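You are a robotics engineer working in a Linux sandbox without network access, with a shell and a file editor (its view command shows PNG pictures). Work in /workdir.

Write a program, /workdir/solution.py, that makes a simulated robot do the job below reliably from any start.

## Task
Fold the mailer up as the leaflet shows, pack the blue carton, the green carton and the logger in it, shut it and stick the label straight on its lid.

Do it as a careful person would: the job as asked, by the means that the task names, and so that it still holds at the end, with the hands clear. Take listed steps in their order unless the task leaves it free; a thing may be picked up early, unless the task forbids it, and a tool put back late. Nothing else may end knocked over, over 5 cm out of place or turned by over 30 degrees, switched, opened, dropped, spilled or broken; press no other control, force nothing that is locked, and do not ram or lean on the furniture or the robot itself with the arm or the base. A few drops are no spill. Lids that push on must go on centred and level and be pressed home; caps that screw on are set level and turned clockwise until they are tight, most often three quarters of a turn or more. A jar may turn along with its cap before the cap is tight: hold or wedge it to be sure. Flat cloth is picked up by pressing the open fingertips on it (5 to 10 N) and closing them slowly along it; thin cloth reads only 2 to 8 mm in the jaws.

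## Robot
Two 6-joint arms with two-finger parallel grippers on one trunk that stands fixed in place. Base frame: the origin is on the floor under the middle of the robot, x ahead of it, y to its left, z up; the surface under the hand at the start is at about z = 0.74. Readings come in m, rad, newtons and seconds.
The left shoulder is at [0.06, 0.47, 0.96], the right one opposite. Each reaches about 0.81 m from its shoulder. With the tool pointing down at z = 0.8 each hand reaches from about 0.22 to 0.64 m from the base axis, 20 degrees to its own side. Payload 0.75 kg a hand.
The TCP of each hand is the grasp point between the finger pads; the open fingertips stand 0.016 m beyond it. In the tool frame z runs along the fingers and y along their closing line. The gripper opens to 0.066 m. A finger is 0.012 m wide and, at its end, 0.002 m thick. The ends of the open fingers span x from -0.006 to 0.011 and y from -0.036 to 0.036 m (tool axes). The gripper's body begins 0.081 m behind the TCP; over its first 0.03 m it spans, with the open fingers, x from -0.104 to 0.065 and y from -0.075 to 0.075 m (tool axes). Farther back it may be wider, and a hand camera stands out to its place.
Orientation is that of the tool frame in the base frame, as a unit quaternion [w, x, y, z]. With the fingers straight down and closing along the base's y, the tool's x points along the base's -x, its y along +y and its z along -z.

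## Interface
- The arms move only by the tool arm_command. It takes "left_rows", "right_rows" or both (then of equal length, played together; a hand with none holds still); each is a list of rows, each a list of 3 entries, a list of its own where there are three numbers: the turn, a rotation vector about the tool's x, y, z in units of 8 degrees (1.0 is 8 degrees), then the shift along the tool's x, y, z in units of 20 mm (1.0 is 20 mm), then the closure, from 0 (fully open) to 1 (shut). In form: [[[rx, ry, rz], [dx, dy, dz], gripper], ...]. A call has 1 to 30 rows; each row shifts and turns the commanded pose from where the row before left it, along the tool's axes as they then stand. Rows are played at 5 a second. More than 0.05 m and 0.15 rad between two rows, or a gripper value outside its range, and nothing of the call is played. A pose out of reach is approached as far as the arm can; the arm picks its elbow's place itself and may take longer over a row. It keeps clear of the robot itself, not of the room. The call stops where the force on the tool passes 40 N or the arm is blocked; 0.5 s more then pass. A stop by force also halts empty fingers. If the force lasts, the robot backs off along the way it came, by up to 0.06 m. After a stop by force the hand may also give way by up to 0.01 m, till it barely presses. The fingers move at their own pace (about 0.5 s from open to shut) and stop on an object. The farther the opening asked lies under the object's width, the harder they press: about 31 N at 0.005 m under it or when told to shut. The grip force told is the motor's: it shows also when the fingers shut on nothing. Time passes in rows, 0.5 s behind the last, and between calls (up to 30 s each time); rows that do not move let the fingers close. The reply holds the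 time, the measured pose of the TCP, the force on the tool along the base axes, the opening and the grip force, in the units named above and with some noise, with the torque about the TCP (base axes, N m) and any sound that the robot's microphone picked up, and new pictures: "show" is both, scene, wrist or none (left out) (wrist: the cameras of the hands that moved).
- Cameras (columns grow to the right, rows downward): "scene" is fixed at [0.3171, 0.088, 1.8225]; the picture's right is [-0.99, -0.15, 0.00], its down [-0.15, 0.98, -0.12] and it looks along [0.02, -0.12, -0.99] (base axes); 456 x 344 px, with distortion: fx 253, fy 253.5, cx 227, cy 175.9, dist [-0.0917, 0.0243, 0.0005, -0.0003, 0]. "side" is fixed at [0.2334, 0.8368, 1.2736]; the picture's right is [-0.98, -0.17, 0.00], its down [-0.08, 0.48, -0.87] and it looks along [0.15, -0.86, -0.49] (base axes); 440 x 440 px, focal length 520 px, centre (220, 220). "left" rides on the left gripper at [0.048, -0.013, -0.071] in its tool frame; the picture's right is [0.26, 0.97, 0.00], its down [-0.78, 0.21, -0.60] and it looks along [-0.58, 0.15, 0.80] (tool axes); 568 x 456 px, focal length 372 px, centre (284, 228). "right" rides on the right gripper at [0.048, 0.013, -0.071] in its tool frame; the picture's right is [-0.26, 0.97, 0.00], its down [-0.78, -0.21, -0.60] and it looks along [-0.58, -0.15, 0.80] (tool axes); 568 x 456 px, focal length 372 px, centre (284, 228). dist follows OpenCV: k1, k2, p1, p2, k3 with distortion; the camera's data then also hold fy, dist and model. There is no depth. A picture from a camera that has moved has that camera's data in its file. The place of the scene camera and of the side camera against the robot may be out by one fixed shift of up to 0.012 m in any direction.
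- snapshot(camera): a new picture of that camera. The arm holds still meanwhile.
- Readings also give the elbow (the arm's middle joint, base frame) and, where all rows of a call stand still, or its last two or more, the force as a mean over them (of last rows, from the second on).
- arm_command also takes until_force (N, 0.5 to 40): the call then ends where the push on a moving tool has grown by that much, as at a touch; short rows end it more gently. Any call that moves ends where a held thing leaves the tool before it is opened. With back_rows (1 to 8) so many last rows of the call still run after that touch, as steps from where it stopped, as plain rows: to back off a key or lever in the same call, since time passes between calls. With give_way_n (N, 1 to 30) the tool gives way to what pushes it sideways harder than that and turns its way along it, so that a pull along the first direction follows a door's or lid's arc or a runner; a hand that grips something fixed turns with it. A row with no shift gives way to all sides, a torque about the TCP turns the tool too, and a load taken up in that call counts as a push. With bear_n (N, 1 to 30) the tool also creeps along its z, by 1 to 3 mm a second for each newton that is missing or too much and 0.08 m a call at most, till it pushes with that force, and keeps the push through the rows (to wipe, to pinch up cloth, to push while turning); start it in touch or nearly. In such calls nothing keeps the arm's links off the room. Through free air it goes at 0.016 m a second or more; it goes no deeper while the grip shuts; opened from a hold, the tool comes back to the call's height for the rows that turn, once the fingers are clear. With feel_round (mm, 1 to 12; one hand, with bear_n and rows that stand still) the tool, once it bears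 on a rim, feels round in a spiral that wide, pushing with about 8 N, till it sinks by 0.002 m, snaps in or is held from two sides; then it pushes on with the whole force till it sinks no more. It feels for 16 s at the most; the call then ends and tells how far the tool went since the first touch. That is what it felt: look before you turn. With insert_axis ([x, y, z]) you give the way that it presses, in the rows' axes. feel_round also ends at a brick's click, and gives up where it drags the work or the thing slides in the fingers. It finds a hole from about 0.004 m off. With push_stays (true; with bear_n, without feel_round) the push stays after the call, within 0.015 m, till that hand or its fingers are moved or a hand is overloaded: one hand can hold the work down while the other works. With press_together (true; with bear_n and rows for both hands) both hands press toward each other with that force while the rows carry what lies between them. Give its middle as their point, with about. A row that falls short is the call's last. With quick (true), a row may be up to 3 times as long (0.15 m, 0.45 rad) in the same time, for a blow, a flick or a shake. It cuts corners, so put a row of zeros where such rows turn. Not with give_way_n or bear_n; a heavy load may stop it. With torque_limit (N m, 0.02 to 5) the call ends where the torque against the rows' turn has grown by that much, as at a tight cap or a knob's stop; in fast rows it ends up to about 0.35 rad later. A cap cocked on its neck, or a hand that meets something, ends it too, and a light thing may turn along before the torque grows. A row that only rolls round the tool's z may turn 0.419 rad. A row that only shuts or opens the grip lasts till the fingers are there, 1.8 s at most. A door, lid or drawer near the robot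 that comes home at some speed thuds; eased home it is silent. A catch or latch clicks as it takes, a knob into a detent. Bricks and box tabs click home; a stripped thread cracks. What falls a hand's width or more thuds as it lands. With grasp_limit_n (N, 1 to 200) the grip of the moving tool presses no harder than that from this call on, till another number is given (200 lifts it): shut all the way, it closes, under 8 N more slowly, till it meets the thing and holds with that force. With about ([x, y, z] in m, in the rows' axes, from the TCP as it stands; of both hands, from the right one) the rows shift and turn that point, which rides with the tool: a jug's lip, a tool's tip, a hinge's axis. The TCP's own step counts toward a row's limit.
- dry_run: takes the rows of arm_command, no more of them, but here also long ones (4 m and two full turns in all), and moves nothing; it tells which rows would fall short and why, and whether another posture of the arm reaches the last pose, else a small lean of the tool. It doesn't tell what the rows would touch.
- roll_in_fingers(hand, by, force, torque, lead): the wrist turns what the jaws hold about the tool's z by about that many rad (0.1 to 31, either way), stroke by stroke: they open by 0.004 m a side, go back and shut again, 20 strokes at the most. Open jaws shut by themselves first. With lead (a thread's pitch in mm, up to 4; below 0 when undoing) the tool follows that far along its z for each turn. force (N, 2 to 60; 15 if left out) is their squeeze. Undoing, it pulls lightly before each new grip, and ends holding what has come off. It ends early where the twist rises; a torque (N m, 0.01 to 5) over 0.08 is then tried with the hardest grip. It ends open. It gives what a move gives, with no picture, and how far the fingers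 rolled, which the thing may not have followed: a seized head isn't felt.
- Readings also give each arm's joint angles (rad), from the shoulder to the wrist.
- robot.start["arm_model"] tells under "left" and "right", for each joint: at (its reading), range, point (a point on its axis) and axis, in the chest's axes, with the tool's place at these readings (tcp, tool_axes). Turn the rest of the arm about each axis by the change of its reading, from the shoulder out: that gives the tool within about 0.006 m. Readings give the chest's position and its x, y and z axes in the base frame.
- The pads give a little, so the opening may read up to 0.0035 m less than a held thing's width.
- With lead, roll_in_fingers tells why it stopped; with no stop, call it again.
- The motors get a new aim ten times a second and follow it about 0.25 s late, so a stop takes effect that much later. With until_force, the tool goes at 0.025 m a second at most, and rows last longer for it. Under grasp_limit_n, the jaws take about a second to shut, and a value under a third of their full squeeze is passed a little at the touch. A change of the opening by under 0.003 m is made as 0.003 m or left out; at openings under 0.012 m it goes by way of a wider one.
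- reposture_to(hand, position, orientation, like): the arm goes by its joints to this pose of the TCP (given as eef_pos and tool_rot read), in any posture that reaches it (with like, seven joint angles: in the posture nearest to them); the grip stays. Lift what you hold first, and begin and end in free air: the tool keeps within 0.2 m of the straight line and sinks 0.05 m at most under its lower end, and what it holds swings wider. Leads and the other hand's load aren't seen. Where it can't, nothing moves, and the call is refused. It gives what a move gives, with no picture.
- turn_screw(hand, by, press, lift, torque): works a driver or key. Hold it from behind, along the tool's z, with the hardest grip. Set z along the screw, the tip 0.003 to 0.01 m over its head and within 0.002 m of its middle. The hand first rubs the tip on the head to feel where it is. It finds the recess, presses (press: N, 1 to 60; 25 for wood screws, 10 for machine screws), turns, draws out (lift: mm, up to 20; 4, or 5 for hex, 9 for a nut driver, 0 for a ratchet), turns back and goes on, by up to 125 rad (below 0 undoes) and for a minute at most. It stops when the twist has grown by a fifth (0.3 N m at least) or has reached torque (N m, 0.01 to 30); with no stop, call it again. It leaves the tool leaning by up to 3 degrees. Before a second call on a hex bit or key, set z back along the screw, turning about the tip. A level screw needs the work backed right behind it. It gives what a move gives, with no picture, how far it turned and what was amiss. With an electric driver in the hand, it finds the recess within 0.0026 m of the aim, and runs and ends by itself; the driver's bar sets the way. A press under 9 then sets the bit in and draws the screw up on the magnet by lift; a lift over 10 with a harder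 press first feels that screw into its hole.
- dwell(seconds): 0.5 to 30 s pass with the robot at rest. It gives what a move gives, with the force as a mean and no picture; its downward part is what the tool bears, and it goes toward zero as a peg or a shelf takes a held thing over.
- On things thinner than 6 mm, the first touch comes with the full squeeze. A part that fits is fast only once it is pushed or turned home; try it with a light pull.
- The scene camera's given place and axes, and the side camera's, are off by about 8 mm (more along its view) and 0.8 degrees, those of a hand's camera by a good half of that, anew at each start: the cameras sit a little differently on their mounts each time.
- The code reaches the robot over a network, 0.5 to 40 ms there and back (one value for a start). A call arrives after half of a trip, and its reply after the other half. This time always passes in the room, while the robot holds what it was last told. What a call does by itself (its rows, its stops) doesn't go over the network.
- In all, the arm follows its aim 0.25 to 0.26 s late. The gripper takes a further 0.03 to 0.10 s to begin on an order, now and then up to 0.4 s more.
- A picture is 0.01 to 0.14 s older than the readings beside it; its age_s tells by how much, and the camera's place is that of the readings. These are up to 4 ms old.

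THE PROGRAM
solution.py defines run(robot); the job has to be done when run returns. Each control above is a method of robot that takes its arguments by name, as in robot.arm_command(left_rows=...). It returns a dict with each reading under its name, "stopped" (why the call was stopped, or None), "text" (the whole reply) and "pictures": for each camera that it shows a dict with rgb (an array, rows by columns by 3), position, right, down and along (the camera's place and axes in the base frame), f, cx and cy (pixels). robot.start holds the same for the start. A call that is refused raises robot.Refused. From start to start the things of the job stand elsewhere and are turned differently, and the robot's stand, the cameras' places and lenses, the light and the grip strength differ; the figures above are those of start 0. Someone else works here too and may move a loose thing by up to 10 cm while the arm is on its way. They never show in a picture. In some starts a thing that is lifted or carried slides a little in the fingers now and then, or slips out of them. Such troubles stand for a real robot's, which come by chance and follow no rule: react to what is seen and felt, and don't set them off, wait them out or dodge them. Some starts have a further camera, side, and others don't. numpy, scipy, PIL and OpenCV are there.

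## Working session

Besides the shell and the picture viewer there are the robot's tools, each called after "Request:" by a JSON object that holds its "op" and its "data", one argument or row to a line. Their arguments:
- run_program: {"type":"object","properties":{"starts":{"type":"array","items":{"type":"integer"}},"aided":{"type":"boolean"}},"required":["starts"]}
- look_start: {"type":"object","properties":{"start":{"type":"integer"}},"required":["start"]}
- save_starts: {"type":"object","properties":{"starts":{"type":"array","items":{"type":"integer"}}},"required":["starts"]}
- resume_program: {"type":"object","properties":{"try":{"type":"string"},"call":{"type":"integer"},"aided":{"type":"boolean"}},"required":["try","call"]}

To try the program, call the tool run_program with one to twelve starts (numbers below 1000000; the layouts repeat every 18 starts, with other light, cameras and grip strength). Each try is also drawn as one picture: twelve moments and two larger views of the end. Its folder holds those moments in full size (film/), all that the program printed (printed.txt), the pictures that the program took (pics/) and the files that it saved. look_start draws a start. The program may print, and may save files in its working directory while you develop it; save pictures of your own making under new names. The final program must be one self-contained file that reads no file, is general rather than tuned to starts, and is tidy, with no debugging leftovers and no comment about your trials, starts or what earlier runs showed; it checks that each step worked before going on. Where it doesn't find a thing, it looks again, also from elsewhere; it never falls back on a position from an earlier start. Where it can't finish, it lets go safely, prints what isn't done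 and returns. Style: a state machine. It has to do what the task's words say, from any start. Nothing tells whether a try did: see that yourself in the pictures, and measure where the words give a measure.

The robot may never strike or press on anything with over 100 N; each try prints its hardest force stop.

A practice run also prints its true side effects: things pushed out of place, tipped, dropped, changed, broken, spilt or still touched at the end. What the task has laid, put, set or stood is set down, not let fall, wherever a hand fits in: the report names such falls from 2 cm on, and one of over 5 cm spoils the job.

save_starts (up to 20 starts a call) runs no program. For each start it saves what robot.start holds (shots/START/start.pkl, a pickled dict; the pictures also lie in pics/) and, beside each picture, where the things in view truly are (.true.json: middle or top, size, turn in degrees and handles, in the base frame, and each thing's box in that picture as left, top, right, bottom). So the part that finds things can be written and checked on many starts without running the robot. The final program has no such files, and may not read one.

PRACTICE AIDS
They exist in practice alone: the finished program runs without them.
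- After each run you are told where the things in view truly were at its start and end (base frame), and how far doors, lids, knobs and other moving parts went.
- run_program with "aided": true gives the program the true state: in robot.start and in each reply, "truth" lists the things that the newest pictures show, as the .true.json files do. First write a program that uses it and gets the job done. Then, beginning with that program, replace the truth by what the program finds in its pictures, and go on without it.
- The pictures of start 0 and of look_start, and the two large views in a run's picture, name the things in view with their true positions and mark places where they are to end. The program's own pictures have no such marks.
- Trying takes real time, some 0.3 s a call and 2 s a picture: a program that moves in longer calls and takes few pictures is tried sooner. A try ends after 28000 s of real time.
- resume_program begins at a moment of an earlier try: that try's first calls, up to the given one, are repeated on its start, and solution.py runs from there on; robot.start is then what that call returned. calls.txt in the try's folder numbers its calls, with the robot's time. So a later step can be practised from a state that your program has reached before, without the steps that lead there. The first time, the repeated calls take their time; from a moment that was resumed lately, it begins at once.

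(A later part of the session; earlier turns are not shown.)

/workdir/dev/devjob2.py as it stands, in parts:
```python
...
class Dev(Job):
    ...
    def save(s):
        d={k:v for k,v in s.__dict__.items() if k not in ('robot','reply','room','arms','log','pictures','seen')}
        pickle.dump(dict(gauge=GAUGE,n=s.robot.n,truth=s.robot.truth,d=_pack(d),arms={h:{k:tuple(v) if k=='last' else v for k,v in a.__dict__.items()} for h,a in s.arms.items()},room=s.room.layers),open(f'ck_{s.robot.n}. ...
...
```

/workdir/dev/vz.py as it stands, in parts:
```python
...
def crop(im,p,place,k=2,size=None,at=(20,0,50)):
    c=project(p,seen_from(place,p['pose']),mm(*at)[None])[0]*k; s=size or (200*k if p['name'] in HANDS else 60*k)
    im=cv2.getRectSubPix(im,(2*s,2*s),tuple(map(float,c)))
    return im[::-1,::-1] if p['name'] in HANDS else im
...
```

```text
start 111: the program ran to its end; ended at 1172 s after 660 calls; force stops 0; side effects: none; picture: runs/124_start111/film.png
truly, at the start (base frame, m): mailer middle [0.365, -0.014, 0.741], turned -116.0 degrees; blue carton middle [0.33, 0.344, 0.763], turned 72.0 degrees; mailer inside top [0.368, -0.016, 0.743], turned -116.0 degrees; green carton middle [0.401, 0.321, 0.758], turned 72.0 degrees; logger middle [0.469, 0.298, 0.757], turned 72.0 degrees; label middle [0.451, -0.387, 0.815], turned -75.0 degrees; sample board middle [0.401, 0.321, 0.744], turned 72.0 degrees; mailer left inner wall middle [0.447, 0.151, 0.741], turned to 0.0 degrees (shut 90.0, open 0.0); mailer left front ear middle [0.345, 0.125, 0.741], turned to -0.0 degrees (shut 90.0, open 0.0); mailer left wall top middle [0.434, 0.124, 0.741], turned to 0.0 degrees (shut 90.0, open 0.0); mailer left outer wall middle [0.42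, 0.096, 0.741], turned to -0.0 degrees (shut 90.0, open 0.0); mailer front wall middle [0.292, 0.022, 0.741], turned to 0.0 degrees (shut 90.0, open 0.0); mailer right front ear middle [0.241, -0.083, 0.741], turned to -0.0 degrees (shut 90.0, open 0.0); mailer right outer wall middle [0.31, -0.125, 0.741], turned to -0.0 degrees (shut 90.0, open 0.0); mailer right wall top middle [0.296, -0.153, 0.741], turned to 0.0 degrees (shut 90.0, open 0.0); mailer right inner wall middle [0.282, -0.18, 0.741], turned to 0.0 degrees (shut 90.0, open 0.0)
truly, at the end (base frame, m): mailer middle [0.41, 0.049, 0.741], turned -61.0 degrees; blue carton middle [0.383, 0.096, 0.758], turned 29.0 degrees; mailer inside top [0.413, 0.051, 0.743], turned -61.0 degrees; green carton middle [0.436, 0.0, 0.753], turned 30.0 degrees; logger middle [0.411, 0.045, 0.752], turned 29.0 degrees; label middle [0.423, 0.031, 0.796], turned -62.0 degrees; mailer left wall top middle [0.364, 0.13, 0.797], turned to 80.5 degrees (shut 90.0, open 0.0); mailer left front ear middle [0.338, 0.114, 0.768], turned to 89.5 degrees (shut 90.0, open 0.0); mailer left outer wall middle [0.363, 0.132, 0.769], turned to 89.6 degrees (shut 90.0, open 0.0); mailer left inner wall middle [0.366, 0.126, 0.771], turned to 98.6 degrees (shut 90.0, open 0.0); mailer left lid wing middle [0.369, 0.123, 0.774], turned to 88.9 degrees (shut 90.0, open 0.0); mailer left back ear middle [0.391, 0.144, 0.767], turned to 89.5 degrees (shut 90.0, open 0.0); sample board middle [0.401, 0.321, 0.744], turned 72.0 degrees; mailer front wall middle [0.362, 0.022, 0.769], turned to 89.3 degrees (shut 90.0, open 0.0); mailer lid middle [0.41, 0.049, 0.794], turned to 91.4 degrees (shut 90.0, open 0.0); mailer tuck flap middle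 [0.365, 0.024, 0.768], turned to 88.1 degrees (shut 90.0, open 0.0)
truly, parts that move: mailer left inner wall turns from 90 (shut) to 0 (open) degrees: 0 at the start, 0 to 111.4 on the way, 98.6 at the end; mailer left front ear turns from 90 (shut) to 0 (open) degrees: -0 at the start, -1.5 to 141.7 on the way, 89.5 at the end; mailer left wall top turns from 90 (shut) to 0 (open) degrees: 0 at the start, -4.8 to 98.6 on the way, 80.5 at the end; mailer left outer wall turns from 90 (shut) to 0 (open) degrees: -0 at the start, -1.6 to 90.5 on the way, 89.6 at the end; mailer front wall turns from 90 (shut) to 0 (open) degrees: 0 at the start, 0 to 132.4 on the way, 89.3 at the end; mailer right front ear turns from 90 (shut) to 0 (open) degrees: -0 at the start, -0 to 138.7 on the way, 89.5 at the end; mailer right outer wall turns from 90 (shut) to 0 (open) degrees: -0 at the start, -0.2 to 90.4 on the way, 89.6 at the end; mailer right wall top turns from 90 (shut) to 0 (open) degrees: 0 at the start, 0 to 98.8 on the way, 80.3 at the end
fold the left back ear in: attempt 2
the mailer is folded, packed, shut and labelled

start 112: the program ran to its end; ended at 1238 s after 698 calls; force stops 0; side effects: none; picture: runs/124_start112/film.png
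truly, at the start (base frame, m): mailer middle [0.324, -0.04, 0.741], turned -126.0 degrees; blue carton middle [0.389, 0.283, 0.763], turned -174.0 degrees; mailer inside top [0.328, -0.042, 0.743], turned -126.0 degrees; green carton middle [0.381, 0.357, 0.758], turned -174.0 degrees; logger middle [0.373, 0.429, 0.757], turned -174.0 degrees; label middle [0.337, -0.311, 0.815], turned -104.0 degrees; mailer right outer wall middle [0.252, -0.14, 0.741], turned to -0.0 degrees (shut 90.0, open 0.0); mailer front wall middle [0.258, 0.008, 0.741], turned to 0.0 degrees (shut 90.0, open 0.0); mailer right front ear middle [0.192, -0.087, 0.741], turned to -0.0 degrees (shut 90.0, open 0.0); mailer back wall middle [0.391, -0.087, 0.741], turned to -0.0 degrees (shut 90.0, open 0.0); mailer right wall top middle [0.234, -0.165, 0.741], turned to 0.0 degrees (shut 90.0, open 0.0); mailer right back ear middle [0.322, -0.181, 0.741], turned to 0.0 degrees (shut 90.0, open 0.0); mailer left front ear middle [0.327, 0.101, 0.741], turned to -0.0 degrees (shut 90.0, open 0.0); sample board middle [0.381, 0.357, 0.744], turned -174.0 degrees; mailer left inner wall middle [0.432, 0.11, 0.741], turned to 0.0 degrees (shut 90.0, open 0.0); mailer right inner wall middle [0.217, -0.19, 0.741], turned to 0.0 degrees (shut 90.0, open 0.0)
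truly, at the end (base frame, m): mailer middle [0.4, 0.068, 0.741], turned -70.0 degrees; blue carton middle [0.383, 0.12, 0.758], turned -160.0 degrees; mailer inside top [0.403, 0.07, 0.743], turned -70.0 degrees; green carton middle [0.418, 0.017, 0.753], turned 21.0 degrees; logger middle [0.402, 0.068, 0.752], turned 20.0 degrees; label middle [0.409, 0.049, 0.797], turned -71.0 degrees; mailer left wall top middle [0.368, 0.155, 0.797], turned to 80.0 degrees (shut 90.0, open 0.0); mailer left front ear middle [0.34, 0.145, 0.768], turned to 89.5 degrees (shut 90.0, open 0.0); mailer left outer wall middle [0.367, 0.159, 0.769], turned to 89.6 degrees (shut 90.0, open 0.0); mailer left lid wing middle [0.372, 0.148, 0.774], turned to 88.9 degrees (shut 90.0, open 0.0); mailer left inner wall middle [0.37, 0.152, 0.771], turned to 99.1 degrees (shut 90.0, open 0.0); label feeder middle [0.374, -0.32, 0.777], turned -104.0 degrees; mailer left back ear middle [0.397, 0.165, 0.767], turned to 89.5 degrees (shut 90.0, open 0.0); mailer front wall middle [0.349, 0.05, 0.769], turned to 89.3 degrees (shut 90.0, open 0.0); mailer tuck flap middle [0.351, 0.051, 0.768], turned to 88.1 degrees (shut 90.0, open 0.0); mailer lid middle [0.4, 0.068, 0.794], turned to 91.4 degrees (shut 90.0, open 0.0)
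truly, parts that move: mailer right outer wall turns from 90 (shut) to 0 (open) degrees: -0 at the start, -0.2 to 90.4 on the way, 89.6 at the end; mailer front wall turns from 90 (shut) to 0 (open) degrees: 0 at the start, 0 to 131 on the way, 89.3 at the end; mailer right front ear turns from 90 (shut) to 0 (open) degrees: -0 at the start, -0 to 140.4 on the way, 89.5 at the end; mailer back wall turns from 90 (shut) to 0 (open) degrees: -0 at the start, -0.1 to 91.3 on the way, 91.1 at the end; mailer right wall top turns from 90 (shut) to 0 (open) degrees: 0 at the start, 0 to 98.8 on the way, 79.6 at the end; mailer right back ear turns from 90 (shut) to 0 (open) degrees: 0 at the start, -1.1 to 132.4 on the way, 89.5 at the end; mailer left front ear turns from 90 (shut) to 0 (open) degrees: -0 at the start, -0 to 138 on the way, 89.5 at the end; mailer left inner wall turns from 90 (shut) to 0 (open) degrees: 0 at the start, 0 to 111.9 on the way, 99.1 at the end
pry the front wall: attempt 2
pry the front wall: attempt 3
pry the front wall: attempt 4
pry the tuck flap: attempt 2
the mailer is folded, packed, shut and labelled

start 113: the program ran to its end; ended at 1235 s after 693 calls; force stops 3, the hardest at 40 N; side effects: none; picture: runs/124_start113/film.png
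truly, at the start (base frame, m): mailer middle [0.283, 0.015, 0.741], turned -90.0 degrees; blue carton middle [0.377, 0.322, 0.763], turned -94.0 degrees; mailer inside top [0.287, 0.015, 0.743], turned -90.0 degrees; green carton middle [0.303, 0.328, 0.758], turned -94.0 degrees; logger middle [0.231, 0.334, 0.757], turned -94.0 degrees; label middle [0.35, -0.379, 0.815], turned -61.0 degrees; mailer right back ear middle [0.363, -0.101, 0.741], turned to 0.0 degrees (shut 90.0, open 0.0); mailer right outer wall middle [0.283, -0.109, 0.741], turned to -0.0 degrees (shut 90.0, open 0.0); mailer back wall middle [0.364, 0.015, 0.741], turned to -0.0 degrees (shut 90.0, open 0.0); mailer right wall top middle [0.283, -0.14, 0.741], turned to 0.0 degrees (shut 90.0, open 0.0); mailer right lid wing middle [0.445, -0.089, 0.741], turned to 0.0 degrees (shut 90.0, open 0.0); mailer lid middle [0.444, 0.016, 0.741], turned to -0.0 degrees (shut 90.0, open 0.0); mailer right inner wall middle [0.284, -0.17, 0.741], turned to 0.0 degrees (shut 90.0, open 0.0); mailer right front ear middle [0.203, -0.102, 0.741], turned to -0.0 degrees (shut 90.0, open 0.0); mailer front wall middle [0.201, 0.014, 0.741], turned to 0.0 degrees (shut 90.0, open 0.0); mailer tuck flap middle [0.52, 0.016, 0.741], turned to -0.0 degrees (shut 90.0, open 0.0)
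truly, at the end (base frame, m): mailer middle [0.41, 0.048, 0.741], turned -60.0 degrees; blue carton middle [0.38, 0.097, 0.758], turned -150.0 degrees; mailer inside top [0.413, 0.05, 0.743], turned -60.0 degrees; green carton middle [0.434, 0.003, 0.753], turned -150.0 degrees; logger middle [0.41, 0.047, 0.752], turned -150.0 degrees; label middle [0.422, 0.034, 0.796], turned -60.0 degrees; mailer left wall top middle [0.363, 0.128, 0.797], turned to 79.9 degrees (shut 90.0, open 0.0); sample board middle [0.303, 0.328, 0.744], turned -94.0 degrees; mailer left front ear middle [0.336, 0.112, 0.768], turned to 89.5 degrees (shut 90.0, open 0.0); mailer left outer wall middle [0.361, 0.131, 0.769], turned to 89.6 degrees (shut 90.0, open 0.0); mailer left inner wall middle [0.365, 0.125, 0.771], turned to 99.2 degrees (shut 90.0, open 0.0); mailer left lid wing middle [0.367, 0.122, 0.774], turned to 88.9 degrees (shut 90.0, open 0.0); mailer left back ear middle [0.389, 0.143, 0.767], turned to 89.5 degrees (shut 90.0, open 0.0); label feeder middle [0.383, -0.361, 0.777], turned -61.0 degrees; mailer front wall middle [0.363, 0.021, 0.769], turned to 89.2 degrees (shut 90.0, open 0.0); mailer lid middle [0.41, 0.048, 0.794], turned to 91.3 degrees (shut 90.0, open 0.0)
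truly, parts that move: mailer right back ear turns from 90 (shut) to 0 (open) degrees: 0 at the start, -1.4 to 134.5 on the way, 89.5 at the end; mailer right outer wall turns from 90 (shut) to 0 (open) degrees: -0 at the start, -0.2 to 90.5 on the way, 89.6 at the end; mailer back wall turns from 90 (shut) to 0 (open) degrees: -0 at the start, -0 to 91.3 on the way, 91.2 at the end; mailer right wall top turns from 90 (shut) to 0 (open) degrees: 0 at the start, -0.2 to 98.6 on the way, 80.3 at the end; mailer right lid wing turns from 90 (shut) to 0 (open) degrees: 0 at the start, -0.1 to 144.9 on the way, 88.9 at the end; mailer lid turns from 90 (shut) to 0 (open) degrees: -0 at the start, -25.2 to 91.3 on the way, 91.3 at the end; mailer right inner wall turns from 90 (shut) to 0 (open) degrees: 0 at the start, -0.2 to 111.5 on the way, 98.8 at the end; mailer right front ear turns from 90 (shut) to 0 (open) degrees: -0 at the start, -0 to 139.5 on the way, 89.5 at the end
moving the mailer: a move was stopped
moving the mailer: a move was stopped
moving the mailer: a move was stopped
the mailer is folded, packed, shut and labelled

start 114: the program ran to its end; ended at 1136 s after 639 calls; force stops 0; side effects: none; picture: runs/124_start114/film.png
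truly, at the start (base frame, m): mailer middle [0.331, 0.071, 0.741], turned -90.0 degrees; blue carton middle [0.397, 0.484, 0.763], turned 32.0 degrees; mailer inside top [0.335, 0.071, 0.743], turned -90.0 degrees; green carton middle [0.436, 0.42, 0.758], turned 32.0 degrees; logger middle [0.474, 0.359, 0.757], turned 32.0 degrees; label middle [0.39, -0.273, 0.815], turned -80.0 degrees; sample board middle [0.436, 0.42, 0.744], turned 32.0 degrees; mailer right front ear middle [0.25, -0.044, 0.741], turned to -0.0 degrees (shut 90.0, open 0.0); mailer right outer wall middle [0.33, -0.052, 0.741], turned to -0.0 degrees (shut 90.0, open 0.0); mailer front wall middle [0.249, 0.072, 0.741], turned to -0.0 degrees (shut 90.0, open 0.0); mailer right wall top middle [0.33, -0.083, 0.741], turned to 0.0 degrees (shut 90.0, open 0.0); mailer right inner wall middle [0.33, -0.113, 0.741], turned to 0.0 degrees (shut 90.0, open 0.0); mailer right back ear middle [0.41, -0.045, 0.741], turned to 0.0 degrees (shut 90.0, open 0.0); mailer back wall middle [0.412, 0.071, 0.741], turned to -0.0 degrees (shut 90.0, open 0.0); mailer left inner wall middle [0.332, 0.256, 0.741], turned to 0.0 degrees (shut 90.0, open 0.0); mailer left wall top middle [0.331, 0.226, 0.741], turned to 0.0 degrees (shut 90.0, open 0.0)
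truly, at the end (base frame, m): mailer middle [0.4, 0.069, 0.741], turned -71.0 degrees; blue carton middle [0.385, 0.122, 0.758], turned -161.0 degrees; mailer inside top [0.404, 0.07, 0.743], turned -71.0 degrees; green carton middle [0.42, 0.019, 0.753], turned 20.0 degrees; logger middle [0.402, 0.067, 0.752], turned 19.0 degrees; label middle [0.408, 0.05, 0.797], turned -72.0 degrees; mailer left wall top middle [0.369, 0.156, 0.797], turned to 79.9 degrees (shut 90.0, open 0.0); mailer left front ear middle [0.34, 0.146, 0.768], turned to 89.5 degrees (shut 90.0, open 0.0); mailer left outer wall middle [0.368, 0.16, 0.769], turned to 89.6 degrees (shut 90.0, open 0.0); mailer left lid wing middle [0.372, 0.149, 0.774], turned to 88.9 degrees (shut 90.0, open 0.0); mailer left inner wall middle [0.37, 0.153, 0.771], turned to 99.2 degrees (shut 90.0, open 0.0); mailer left back ear middle [0.397, 0.166, 0.767], turned to 89.5 degrees (shut 90.0, open 0.0); mailer front wall middle [0.348, 0.051, 0.769], turned to 89.2 degrees (shut 90.0, open 0.0); mailer tuck flap middle [0.351, 0.052, 0.768], turned to 88.2 degrees (shut 90.0, open 0.0); label feeder middle [0.427, -0.266, 0.777], turned -80.0 degrees; mailer lid middle [0.4, 0.069, 0.794], turned to 91.3 degrees (shut 90.0, open 0.0)
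truly, parts that move: mailer right front ear turns from 90 (shut) to 0 (open) degrees: -0 at the start, -0 to 137.8 on the way, 89.5 at the end; mailer right outer wall turns from 90 (shut) to 0 (open) degrees: -0 at the start, -1.4 to 90.5 on the way, 89.6 at the end; mailer front wall turns from 90 (shut) to 0 (open) degrees: -0 at the start, -0 to 129.8 on the way, 89.2 at the end; mailer right wall top turns from 90 (shut) to 0 (open) degrees: 0 at the start, -4.7 to 98.9 on the way, 79.7 at the end; mailer right inner wall turns from 90 (shut) to 0 (open) degrees: 0 at the start, 0 to 112 on the way, 99.4 at the end; mailer right back ear turns from 90 (shut) to 0 (open) degrees: 0 at the start, -1.7 to 134.2 on the way, 89.5 at the end; mailer back wall turns from 90 (shut) to 0 (open) degrees: -0 at the start, -0 to 91.3 on the way, 91.2 at the end; mailer left inner wall turns from 90 (shut) to 0 (open) degrees: 0 at the start, 0 to 111.2 on the way, 99.2 at the end
the mailer is folded, packed, shut and labelled

start 115: the program ran to its end; ended at 1131 s after 627 calls; force stops 1, the hardest at 40 N; side effects: none; picture: runs/124_start115/film.png
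truly, at the start (base frame, m): mailer middle [0.339, -0.003, 0.741], turned -82.0 degrees; blue carton middle [0.424, 0.422, 0.763], turned -21.0 degrees; mailer inside top [0.343, -0.003, 0.743], turned -82.0 degrees; green carton middle [0.397, 0.352, 0.758], turned -21.0 degrees; logger middle [0.372, 0.285, 0.757], turned -21.0 degrees; label middle [0.378, -0.356, 0.815], turned -75.0 degrees; mailer back wall middle [0.419, 0.009, 0.741], turned to -0.0 degrees (shut 90.0, open 0.0); mailer right outer wall middle [0.356, -0.125, 0.741], turned to -0.0 degrees (shut 90.0, open 0.0); mailer front wall middle [0.258, -0.015, 0.741], turned to 0.0 degrees (shut 90.0, open 0.0); mailer right back ear middle [0.435, -0.106, 0.741], turned to 0.0 degrees (shut 90.0, open 0.0); mailer right front ear middle [0.276, -0.13, 0.741], turned to -0.0 degrees (shut 90.0, open 0.0); mailer right wall top middle [0.361, -0.156, 0.741], turned to 0.0 degrees (shut 90.0, open 0.0); mailer right inner wall middle [0.365, -0.186, 0.741], turned to 0.0 degrees (shut 90.0, open 0.0); mailer left outer wall middle [0.321, 0.119, 0.741], turned to -0.0 degrees (shut 90.0, open 0.0); mailer lid middle [0.498, 0.02, 0.741], turned to -0.0 degrees (shut 90.0, open 0.0); mailer left back ear middle [0.401, 0.123, 0.741], turned to 0.0 degrees (shut 90.0, open 0.0)
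truly, at the end (base frame, m): mailer middle [0.398, 0.079, 0.741], turned -70.0 degrees; blue carton middle [0.379, 0.134, 0.758], turned -163.0 degrees; mailer inside top [0.402, 0.081, 0.743], turned -70.0 degrees; green carton middle [0.417, 0.03, 0.753], turned -160.0 degrees; logger middle [0.397, 0.078, 0.752], turned -161.0 degrees; label middle [0.406, 0.062, 0.796], turned -71.0 degrees; mailer left wall top middle [0.367, 0.167, 0.797], turned to 79.7 degrees (shut 90.0, open 0.0); mailer left front ear middle [0.338, 0.156, 0.768], turned to 89.5 degrees (shut 90.0, open 0.0); mailer left outer wall middle [0.366, 0.17, 0.769], turned to 89.6 degrees (shut 90.0, open 0.0); mailer left lid wing middle [0.37, 0.16, 0.774], turned to 88.9 degrees (shut 90.0, open 0.0); mailer left inner wall middle [0.368, 0.163, 0.771], turned to 99.4 degrees (shut 90.0, open 0.0); mailer left back ear middle [0.395, 0.177, 0.767], turned to 89.5 degrees (shut 90.0, open 0.0); mailer front wall middle [0.347, 0.061, 0.769], turned to 89.3 degrees (shut 90.0, open 0.0); mailer tuck flap middle [0.35, 0.062, 0.768], turned to 88.0 degrees (shut 90.0, open 0.0); mailer lid middle [0.398, 0.08, 0.794], turned to 91.5 degrees (shut 90.0, open 0.0); label feeder middle [0.414, -0.346, 0.777], turned -75.0 degrees
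truly, parts that move: mailer back wall turns from 90 (shut) to 0 (open) degrees: -0 at the start, -0 to 91.3 on the way, 91 at the end; mailer right outer wall turns from 90 (shut) to 0 (open) degrees: -0 at the start, -0.2 to 90.5 on the way, 89.6 at the end; mailer front wall turns from 90 (shut) to 0 (open) degrees: 0 at the start, 0 to 124.8 on the way, 89.3 at the end; mailer right back ear turns from 90 (shut) to 0 (open) degrees: 0 at the start, -1.4 to 135.7 on the way, 89.5 at the end; mailer right front ear turns from 90 (shut) to 0 (open) degrees: -0 at the start, -0 to 136.3 on the way, 89.5 at the end; mailer right wall top turns from 90 (shut) to 0 (open) degrees: 0 at the start, 0 to 98.3 on the way, 80.4 at the end; mailer right inner wall turns from 90 (shut) to 0 (open) degrees: 0 at the start, 0 to 110.4 on the way, 98.8 at the end; mailer left outer wall turns from 90 (shut) to 0 (open) degrees: -0 at the start, -1.6 to 90.5 on the way, 89.6 at the end
pry the right side flap: a move was stopped
the mailer is folded, packed, shut and labelled

start 116: the program ran to its end; ended at 1132 s after 645 calls; force stops 0; side effects: none; picture: runs/124_start116/film.png
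truly, at the start (base frame, m): mailer middle [0.273, 0.053, 0.741], turned -121.0 degrees; blue carton middle [0.412, 0.4, 0.763], turned -69.0 degrees; mailer inside top [0.277, 0.051, 0.743], turned -121.0 degrees; green carton middle [0.342, 0.373, 0.758], turned -69.0 degrees; logger middle [0.275, 0.347, 0.757], turned -69.0 degrees; label middle [0.293, -0.31, 0.815], turned -89.0 degrees; mailer back wall middle [0.343, 0.01, 0.741], turned to -0.0 degrees (shut 90.0, open 0.0); mailer front wall middle [0.204, 0.095, 0.741], turned to 0.0 degrees (shut 90.0, open 0.0); mailer right outer wall middle [0.209, -0.053, 0.741], turned to -0.0 degrees (shut 90.0, open 0.0); mailer right back ear middle [0.282, -0.088, 0.741], turned to 0.0 degrees (shut 90.0, open 0.0); mailer right wall top middle [0.193, -0.079, 0.741], turned to 0.0 degrees (shut 90.0, open 0.0); mailer right front ear middle [0.145, -0.005, 0.741], turned to -0.0 degrees (shut 90.0, open 0.0); mailer left outer wall middle [0.337, 0.158, 0.741], turned to -0.0 degrees (shut 90.0, open 0.0); sample board middle [0.342, 0.373, 0.744], turned -69.0 degrees; mailer lid middle [0.412, -0.031, 0.741], turned to -0.0 degrees (shut 90.0, open 0.0); mailer left back ear middle [0.402, 0.11, 0.741], turned to 0.0 degrees (shut 90.0, open 0.0)
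truly, at the end (base frame, m): mailer middle [0.399, 0.071, 0.741], turned -71.0 degrees; blue carton middle [0.382, 0.125, 0.758], turned -161.0 degrees; mailer inside top [0.402, 0.073, 0.743], turned -71.0 degrees; green carton middle [0.417, 0.023, 0.753], turned -160.0 degrees; logger middle [0.401, 0.071, 0.752], turned -160.0 degrees; label middle [0.409, 0.052, 0.797], turned -71.0 degrees; label feeder middle [0.331, -0.309, 0.777], turned -89.0 degrees; mailer left wall top middle [0.368, 0.159, 0.797], turned to 80.7 degrees (shut 90.0, open 0.0); mailer left front ear middle [0.339, 0.149, 0.768], turned to 89.5 degrees (shut 90.0, open 0.0); mailer left outer wall middle [0.366, 0.162, 0.769], turned to 89.6 degrees (shut 90.0, open 0.0); mailer left lid wing middle [0.371, 0.152, 0.774], turned to 88.9 degrees (shut 90.0, open 0.0); mailer left inner wall middle [0.369, 0.155, 0.771], turned to 98.5 degrees (shut 90.0, open 0.0); mailer left back ear middle [0.396, 0.169, 0.767], turned to 89.5 degrees (shut 90.0, open 0.0); sample board middle [0.342, 0.373, 0.744], turned -69.0 degrees; mailer front wall middle [0.347, 0.053, 0.769], turned to 89.3 degrees (shut 90.0, open 0.0); mailer tuck flap middle [0.35, 0.054, 0.768], turned to 88.1 degrees (shut 90.0, open 0.0)
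truly, parts that move: mailer back wall turns from 90 (shut) to 0 (open) degrees: -0 at the start, -0 to 91.3 on the way, 91.1 at the end; mailer front wall turns from 90 (shut) to 0 (open) degrees: 0 at the start, 0 to 132.2 on the way, 89.3 at the end; mailer right outer wall turns from 90 (shut) to 0 (open) degrees: -0 at the start, -1.5 to 90.5 on the way, 89.6 at the end; mailer right back ear turns from 90 (shut) to 0 (open) degrees: 0 at the start, -1 to 133.7 on the way, 89.5 at the end; mailer right wall top turns from 90 (shut) to 0 (open) degrees: 0 at the start, -4.8 to 98.6 on the way, 81.3 at the end; mailer right front ear turns from 90 (shut) to 0 (open) degrees: -0 at the start, -0 to 138.5 on the way, 89.5 at the end; mailer left outer wall turns from 90 (shut) to 0 (open) degrees: -0 at the start, -0.2 to 90.4 on the way, 89.6 at the end; mailer lid turns from 90 (shut) to 0 (open) degrees: -0 at the start, -22.7 to 91.4 on the way, 91.4 at the end
the mailer is folded, packed, shut and labelled

start 117: the program ran to its end; ended at 1156 s after 648 calls; force stops 0; side effects: none; picture: runs/124_start117/film.png
truly, at the start (base frame, m): mailer middle [0.372, 0.025, 0.741], turned -102.0 degrees; blue carton middle [0.514, 0.405, 0.763], turned -105.0 degrees; mailer inside top [0.376, 0.024, 0.743], turned -102.0 degrees; green carton middle [0.442, 0.424, 0.758], turned -105.0 degrees; logger middle [0.372, 0.442, 0.757], turned -105.0 degrees; label middle [0.361, -0.253, 0.815], turned -118.0 degrees; mailer right outer wall middle [0.347, -0.096, 0.741], turned to -0.0 degrees (shut 90.0, open 0.0); mailer right wall top middle [0.34, -0.126, 0.741], turned to 0.0 degrees (shut 90.0, open 0.0); mailer right front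 ear middle [0.27, -0.072, 0.741], turned to -0.0 degrees (shut 90.0, open 0.0); mailer right back ear middle [0.427, -0.105, 0.741], turned to 0.0 degrees (shut 90.0, open 0.0); mailer front wall middle [0.293, 0.042, 0.741], turned to 0.0 degrees (shut 90.0, open 0.0); mailer right inner wall middle [0.334, -0.155, 0.741], turned to 0.0 degrees (shut 90.0, open 0.0); mailer back wall middle [0.452, 0.008, 0.741], turned to -0.0 degrees (shut 90.0, open 0.0); mailer right lid wing middle [0.51, -0.111, 0.741], turned to 0.0 degrees (shut 90.0, open 0.0); mailer lid middle [0.53, -0.008, 0.741], turned to -0.0 degrees (shut 90.0, open 0.0); label feeder middle [0.395, -0.271, 0.777], turned -118.0 degrees
truly, at the end (base frame, m): mailer middle [0.399, 0.068, 0.741], turned -71.0 degrees; blue carton middle [0.382, 0.122, 0.758], turned -162.0 degrees; mailer inside top [0.402, 0.07, 0.743], turned -71.0 degrees; green carton middle [0.416, 0.019, 0.753], turned -161.0 degrees; logger middle [0.401, 0.067, 0.752], turned -161.0 degrees; label middle [0.407, 0.052, 0.797], turned -71.0 degrees; mailer left wall top middle [0.368, 0.156, 0.797], turned to 80.1 degrees (shut 90.0, open 0.0); mailer left front ear middle [0.339, 0.146, 0.768], turned to 89.5 degrees (shut 90.0, open 0.0); mailer left outer wall middle [0.367, 0.159, 0.769], turned to 89.6 degrees (shut 90.0, open 0.0); mailer left lid wing middle [0.371, 0.149, 0.774], turned to 88.9 degrees (shut 90.0, open 0.0); mailer left inner wall middle [0.369, 0.152, 0.771], turned to 99.0 degrees (shut 90.0, open 0.0); label feeder middle [0.395, -0.271, 0.777], turned -118.0 degrees; mailer left back ear middle [0.396, 0.166, 0.767], turned to 89.5 degrees (shut 90.0, open 0.0); mailer front wall middle [0.347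, 0.05, 0.769], turned to 89.4 degrees (shut 90.0, open 0.0); mailer tuck flap middle [0.35, 0.051, 0.768], turned to 88.0 degrees (shut 90.0, open 0.0); mailer lid middle [0.399, 0.069, 0.794], turned to 91.5 degrees (shut 90.0, open 0.0)
truly, parts that move: mailer right outer wall turns from 90 (shut) to 0 (open) degrees: -0 at the start, -0.2 to 90.4 on the way, 89.6 at the end; mailer right wall top turns from 90 (shut) to 0 (open) degrees: 0 at the start, 0 to 98.3 on the way, 81.1 at the end; mailer right front ear turns from 90 (shut) to 0 (open) degrees: -0 at the start, -0 to 137.5 on the way, 89.5 at the end; mailer right back ear turns from 90 (shut) to 0 (open) degrees: 0 at the start, -0.9 to 136.8 on the way, 89.5 at the end; mailer front wall turns from 90 (shut) to 0 (open) degrees: 0 at the start, 0 to 129.7 on the way, 89.4 at the end; mailer right inner wall turns from 90 (shut) to 0 (open) degrees: 0 at the start, 0 to 111 on the way, 98.1 at the end; mailer back wall turns from 90 (shut) to 0 (open) degrees: -0 at the start, -0 to 91.3 on the way, 91.1 at the end; mailer right lid wing turns from 90 (shut) to 0 (open) degrees: 0 at the start, -1.1 to 144.3 on the way, 88.9 at the end
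the mailer is folded, packed, shut and labelled

start 118: the program ran to its end; ended at 1143 s after 661 calls; force stops 0; side effects: none; picture: runs/124_start118/film.png
truly, at the start (base frame, m): mailer middle [0.258, 0.022, 0.741], turned -75.0 degrees; blue carton middle [0.256, 0.35, 0.763], turned 116.0 degrees; mailer inside top [0.262, 0.023, 0.743], turned -75.0 degrees; green carton middle [0.324, 0.382, 0.758], turned 116.0 degrees; logger middle [0.389, 0.413, 0.757], turned 116.0 degrees; label middle [0.335, -0.298, 0.815], turned -75.0 degrees; mailer back wall middle [0.337, 0.044, 0.741], turned to -0.0 degrees (shut 90.0, open 0.0); mailer front wall middle [0.18, 0.001, 0.741], turned to 0.0 degrees (shut 90.0, open 0.0); mailer right outer wall middle [0.29, -0.097, 0.741], turned to -0.0 degrees (shut 90.0, open 0.0); mailer right back ear middle [0.366, -0.069, 0.741], turned to 0.0 degrees (shut 90.0, open 0.0); mailer lid middle [0.414, 0.065, 0.741], turned to -0.0 degrees (shut 90.0, open 0.0); mailer left back ear middle [0.305, 0.155, 0.741], turned to 0.0 degrees (shut 90.0, open 0.0); mailer left outer wall middle [0.226, 0.142, 0.741], turned to -0.0 degrees (shut 90.0, open 0.0); sample board middle [0.324, 0.382, 0.744], turned 116.0 degrees; mailer right wall top middle [0.299, -0.127, 0.741], turned to 0.0 degrees (shut 90.0, open 0.0); mailer right front ear middle [0.211, -0.111, 0.741], turned to -0.0 degrees (shut 90.0, open 0.0)
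truly, at the end (base frame, m): mailer middle [0.4, 0.066, 0.741], turned -71.0 degrees; blue carton middle [0.382, 0.117, 0.758], turned 19.0 degrees; mailer inside top [0.403, 0.067, 0.743], turned -71.0 degrees; green carton middle [0.415, 0.014, 0.753], turned 20.0 degrees; logger middle [0.402, 0.062, 0.752], turned 19.0 degrees; label middle [0.407, 0.047, 0.796], turned -71.0 degrees; mailer left wall top middle [0.369, 0.153, 0.797], turned to 80.1 degrees (shut 90.0, open 0.0); label feeder middle [0.372, -0.288, 0.777], turned -75.0 degrees; mailer left outer wall middle [0.368, 0.156, 0.769], turned to 89.6 degrees (shut 90.0, open 0.0); mailer left lid wing middle [0.372, 0.146, 0.774], turned to 88.9 degrees (shut 90.0, open 0.0); mailer left inner wall middle [0.37, 0.15, 0.771], turned to 99.0 degrees (shut 90.0, open 0.0); sample board middle [0.324, 0.382, 0.744], turned 116.0 degrees; mailer left back ear middle [0.397, 0.163, 0.767], turned to 89.5 degrees (shut 90.0, open 0.0); mailer front wall middle [0.348, 0.048, 0.769], turned to 89.4 degrees (shut 90.0, open 0.0); mailer tuck flap middle [0.351, 0.049, 0.768], turned to 88.0 degrees (shut 90.0, open 0.0); mailer lid middle [0.4, 0.066, 0.794], turned to 91.5 degrees (shut 90.0, open 0.0)
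truly, parts that move: mailer back wall turns from 90 (shut) to 0 (open) degrees: -0 at the start, -0 to 91.3 on the way, 91 at the end; mailer front wall turns from 90 (shut) to 0 (open) degrees: 0 at the start, 0 to 130.6 on the way, 89.4 at the end; mailer right outer wall turns from 90 (shut) to 0 (open) degrees: -0 at the start, -1.6 to 90.5 on the way, 89.6 at the end; mailer right back ear turns from 90 (shut) to 0 (open) degrees: 0 at the start, -1 to 135.9 on the way, 89.5 at the end; mailer lid turns from 90 (shut) to 0 (open) degrees: -0 at the start, -22.8 to 91.5 on the way, 91.5 at the end; mailer left back ear turns from 90 (shut) to 0 (open) degrees: 0 at the start, -1.2 to 135.9 on the way, 89.5 at the end; mailer left outer wall turns from 90 (shut) to 0 (open) degrees: -0 at the start, -0.2 to 90.5 on the way, 89.6 at the end; mailer right wall top turns from 90 (shut) to 0 (open) degrees: 0 at the start, -4.9 to 98.6 on the way, 81 at the end
the mailer is folded, packed, shut and labelled

start 119: the program ran to its end; ended at 1166 s after 662 calls; force stops 0; side effects: none; picture: runs/124_start119/film.png
truly, at the start (base frame, m): mailer middle [0.32, -0.01, 0.741], turned -107.0 degrees; blue carton middle [0.381, 0.427, 0.763], turned -19.0 degrees; mailer inside top [0.324, -0.011, 0.743], turned -107.0 degrees; green carton middle [0.357, 0.357, 0.758], turned -19.0 degrees; logger middle [0.333, 0.289, 0.757], turned -19.0 degrees; label middle [0.404, -0.356, 0.815], turned -81.0 degrees; sample board middle [0.357, 0.357, 0.744], turned -19.0 degrees; mailer left inner wall middle [0.374, 0.167, 0.741], turned to 0.0 degrees (shut 90.0, open 0.0); mailer right outer wall middle [0.284, -0.128, 0.741], turned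 to -0.0 degrees (shut 90.0, open 0.0); mailer left wall top middle [0.365, 0.138, 0.741], turned to 0.0 degrees (shut 90.0, open 0.0); mailer right front ear middle [0.209, -0.097, 0.741], turned to -0.0 degrees (shut 90.0, open 0.0); mailer right wall top middle [0.275, -0.157, 0.741], turned to 0.0 degrees (shut 90.0, open 0.0); mailer front wall middle [0.242, 0.014, 0.741], turned to 0.0 degrees (shut 90.0, open 0.0); mailer right back ear middle [0.363, -0.144, 0.741], turned to 0.0 degrees (shut 90.0, open 0.0); mailer back wall middle [0.398, -0.034, 0.741], turned to -0.0 degrees (shut 90.0, open 0.0); mailer left outer wall middle [0.356, 0.108, 0.741], turned to -0.0 degrees (shut 90.0, open 0.0)
truly, at the end (base frame, m): mailer middle [0.401, 0.058, 0.741], turned -69.0 degrees; blue carton middle [0.381, 0.112, 0.758], turned -159.0 degrees; mailer inside top [0.404, 0.06, 0.743], turned -69.0 degrees; green carton middle [0.423, 0.008, 0.753], turned -156.0 degrees; logger middle [0.401, 0.058, 0.752], turned -159.0 degrees; label middle [0.411, 0.04, 0.796], turned -70.0 degrees; mailer left wall top middle [0.368, 0.145, 0.797], turned to 81.2 degrees (shut 90.0, open 0.0); mailer left front ear middle [0.339, 0.134, 0.768], turned to 89.5 degrees (shut 90.0, open 0.0); mailer left outer wall middle [0.367, 0.148, 0.769], turned to 89.6 degrees (shut 90.0, open 0.0); mailer left lid wing middle [0.371, 0.138, 0.774], turned to 88.9 degrees (shut 90.0, open 0.0); mailer left inner wall middle [0.369, 0.141, 0.771], turned to 98.0 degrees (shut 90.0, open 0.0); mailer left back ear middle [0.396, 0.155, 0.767], turned to 89.5 degrees (shut 90.0, open 0.0); sample board middle [0.357, 0.357, 0.744], turned -19.0 degrees; mailer front wall middle [0.35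, 0.039, 0.769], turned to 89.3 degrees (shut 90.0, open 0.0); mailer tuck flap middle [0.353, 0.04, 0.768], turned to 88.1 degrees (shut 90.0, open 0.0); mailer lid middle [0.401, 0.058, 0.794], turned to 91.4 degrees (shut 90.0, open 0.0)
truly, parts that move: mailer left inner wall turns from 90 (shut) to 0 (open) degrees: 0 at the start, 0 to 104.6 on the way, 98 at the end; mailer right outer wall turns from 90 (shut) to 0 (open) degrees: -0 at the start, -0.2 to 90.4 on the way, 89.6 at the end; mailer left wall top turns from 90 (shut) to 0 (open) degrees: 0 at the start, -4.7 to 98.6 on the way, 81.2 at the end; mailer right front ear turns from 90 (shut) to 0 (open) degrees: -0 at the start, -0 to 137.1 on the way, 89.5 at the end; mailer right wall top turns from 90 (shut) to 0 (open) degrees: 0 at the start, 0 to 98.7 on the way, 80.4 at the end; mailer front wall turns from 90 (shut) to 0 (open) degrees: 0 at the start, 0 to 129.6 on the way, 89.3 at the end; mailer right back ear turns from 90 (shut) to 0 (open) degrees: 0 at the start, -1.3 to 134.7 on the way, 89.5 at the end; mailer back wall turns from 90 (shut) to 0 (open) degrees: -0 at the start, -0.1 to 91.3 on the way, 91.1 at the end
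the mailer is folded, packed, shut and labelled
```

```bash
cd /workdir; ls runs/124_start108 runs/124_start108/film | head -40; python3 - <<'E'
import numpy as np
D={108:((.4,.07,-70),(.384,.123),(.418,.023),(.402,.068),(.411,.052,-70)),
109:((.409,.063,-60),(.385,.11),(.434,.017),(.412,.06),(.421,.047,-60)),
110:((.398,.03,-60),(.371,.081),(.425,-.015),(.4,.032),(.41,.013,-60)),
111:((.41,.049,-61),(.383,.096),(.436,0),(.411,.045),(.423,.031,-62)),
112:((.4,.068,-70),(.383,.12),(.418,.017),(.402,.068),(.409,.049,-71)),
113:((.41,.048,-60),(.38,.097),(.434,.003),(.41,.047),(.422,.034,-60)),
114:((.4,.069,-71),(.385,.122),(.42,.019),(.402,.067),(.408,.05,-72)),
115:((.398,.079,-70),(.379,.134),(.417,.03),(.397,.078),(.406,.062,-71)),
116:((.399,.071,-71),(.382,.125),(.417,.023),(.401,.071),(.409,.052,-71)),
117:((.399,.068,-71),(.382,.122),(.416,.019),(.401,.067),(.407,.052,-71)),
118:((.4,.066,-71),(.382,.117),(.415,.014),(.402,.062),(.407,.047,-71)),
119:((.401,.058,-69),(.381,.112),(.423,.008),(.401,.058),(.411,.04,-70))}
for k,(m,*r) in D.items():
    a=np.radians(m[2]+90);R=np.array([[np.cos(a),np.sin(a)],[-np.sin(a),np.cos(a)]])
    print(k,[tuple(np.round(1000*R@(np.array(p[:2])-m[:2])).astype(int).tolist()) for p in r],r[3][2]-m[2])
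E
```

```text
runs/124_start108:
calls.txt
film
film.png
pics
printed.txt
solution.py

runs/124_start108/film:
00_0s.png
01_94s.png
02_273s.png
03_415s.png
04_536s.png
05_653s.png
06_727s.png
07_803s.png
08_903s.png
09_997s.png
10_1158s.png
11_1191s.png
108 [(3, 55), (1, -50), (1, -3), (4, -21)] 0
109 [(3, 53), (-1, -52), (1, -4), (2, -20)] 0
110 [(2, 58), (1, -52), (3, 1), (2, -21)] 0
111 [(-1, 54), (-1, -55), (-1, -4), (3, -22)] -1
112 [(2, 55), (-1, -54), (2, -1), (2, -21)] -1
113 [(-1, 57), (-2, -51), (-1, -1), (3, -18)] 0
114 [(3, 55), (3, -54), (1, -3), (1, -21)] -1
115 [(1, 58), (1, -53), (-1, -1), (2, -19)] -1
116 [(2, 57), (1, -51), (2, -1), (3, -21)] 0
117 [(2, 57), (0, -52), (2, -2), (2, -18)] 0
118 [(0, 54), (-3, -54), (1, -4), (0, -20)] 0
119 [(1, 58), (3, -55), (0, 0), (3, -20)] -1
```

View /workdir/runs/124_start108/film.png

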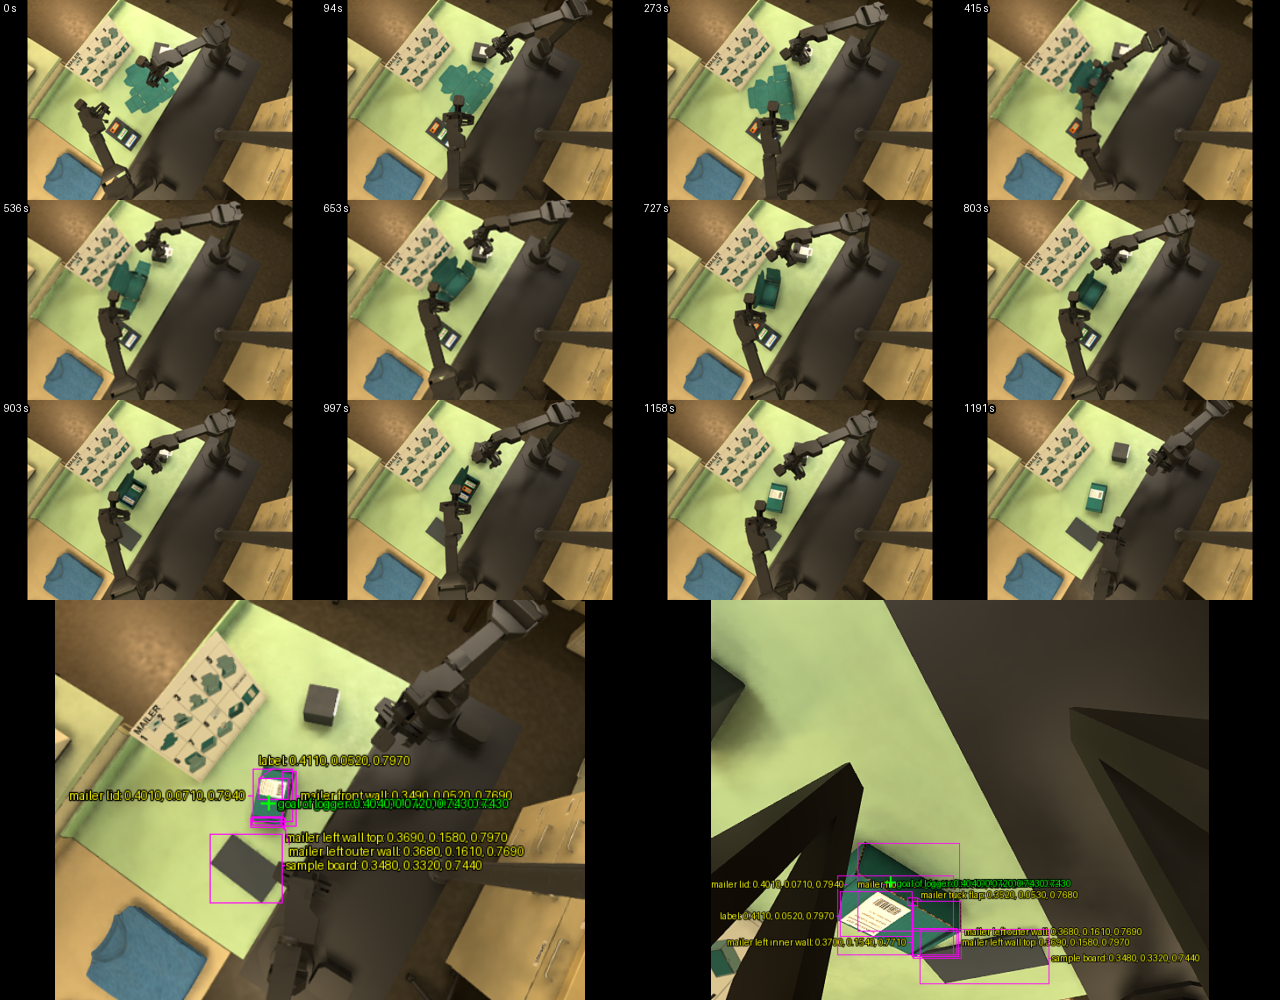

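```bash
cd /workdir; python3 - <<'E'
from PIL import Image, ImageDraw
import glob
S=Image.new('RGB',(4*456,3*344))
for i,n in enumerate(range(108,120)):
    f=sorted(glob.glob(f'runs/124_start{n}/film/*.png'))[-1]
    im=Image.open(f).convert('RGB'); w,h=im.size
    if i==0: print(im.size)
    im=im.crop((w*0.18,h*0.18,w*0.82,h*0.82)).resize((456,344),Image.LANCZOS)
    ImageDraw.Draw(im).text((4,4),str(n),fill=(255,255,0))
    S.paste(im,(456*(i%4),344*(i//4)))
S.save('v/a.png')
E
for n in 108 112 113; do echo == $n; grep -n -i "stop" runs/124_start$n/calls.txt | cut -c1-200 | head; done
```

```text
(640, 400)
== 108
== 112
== 113
```

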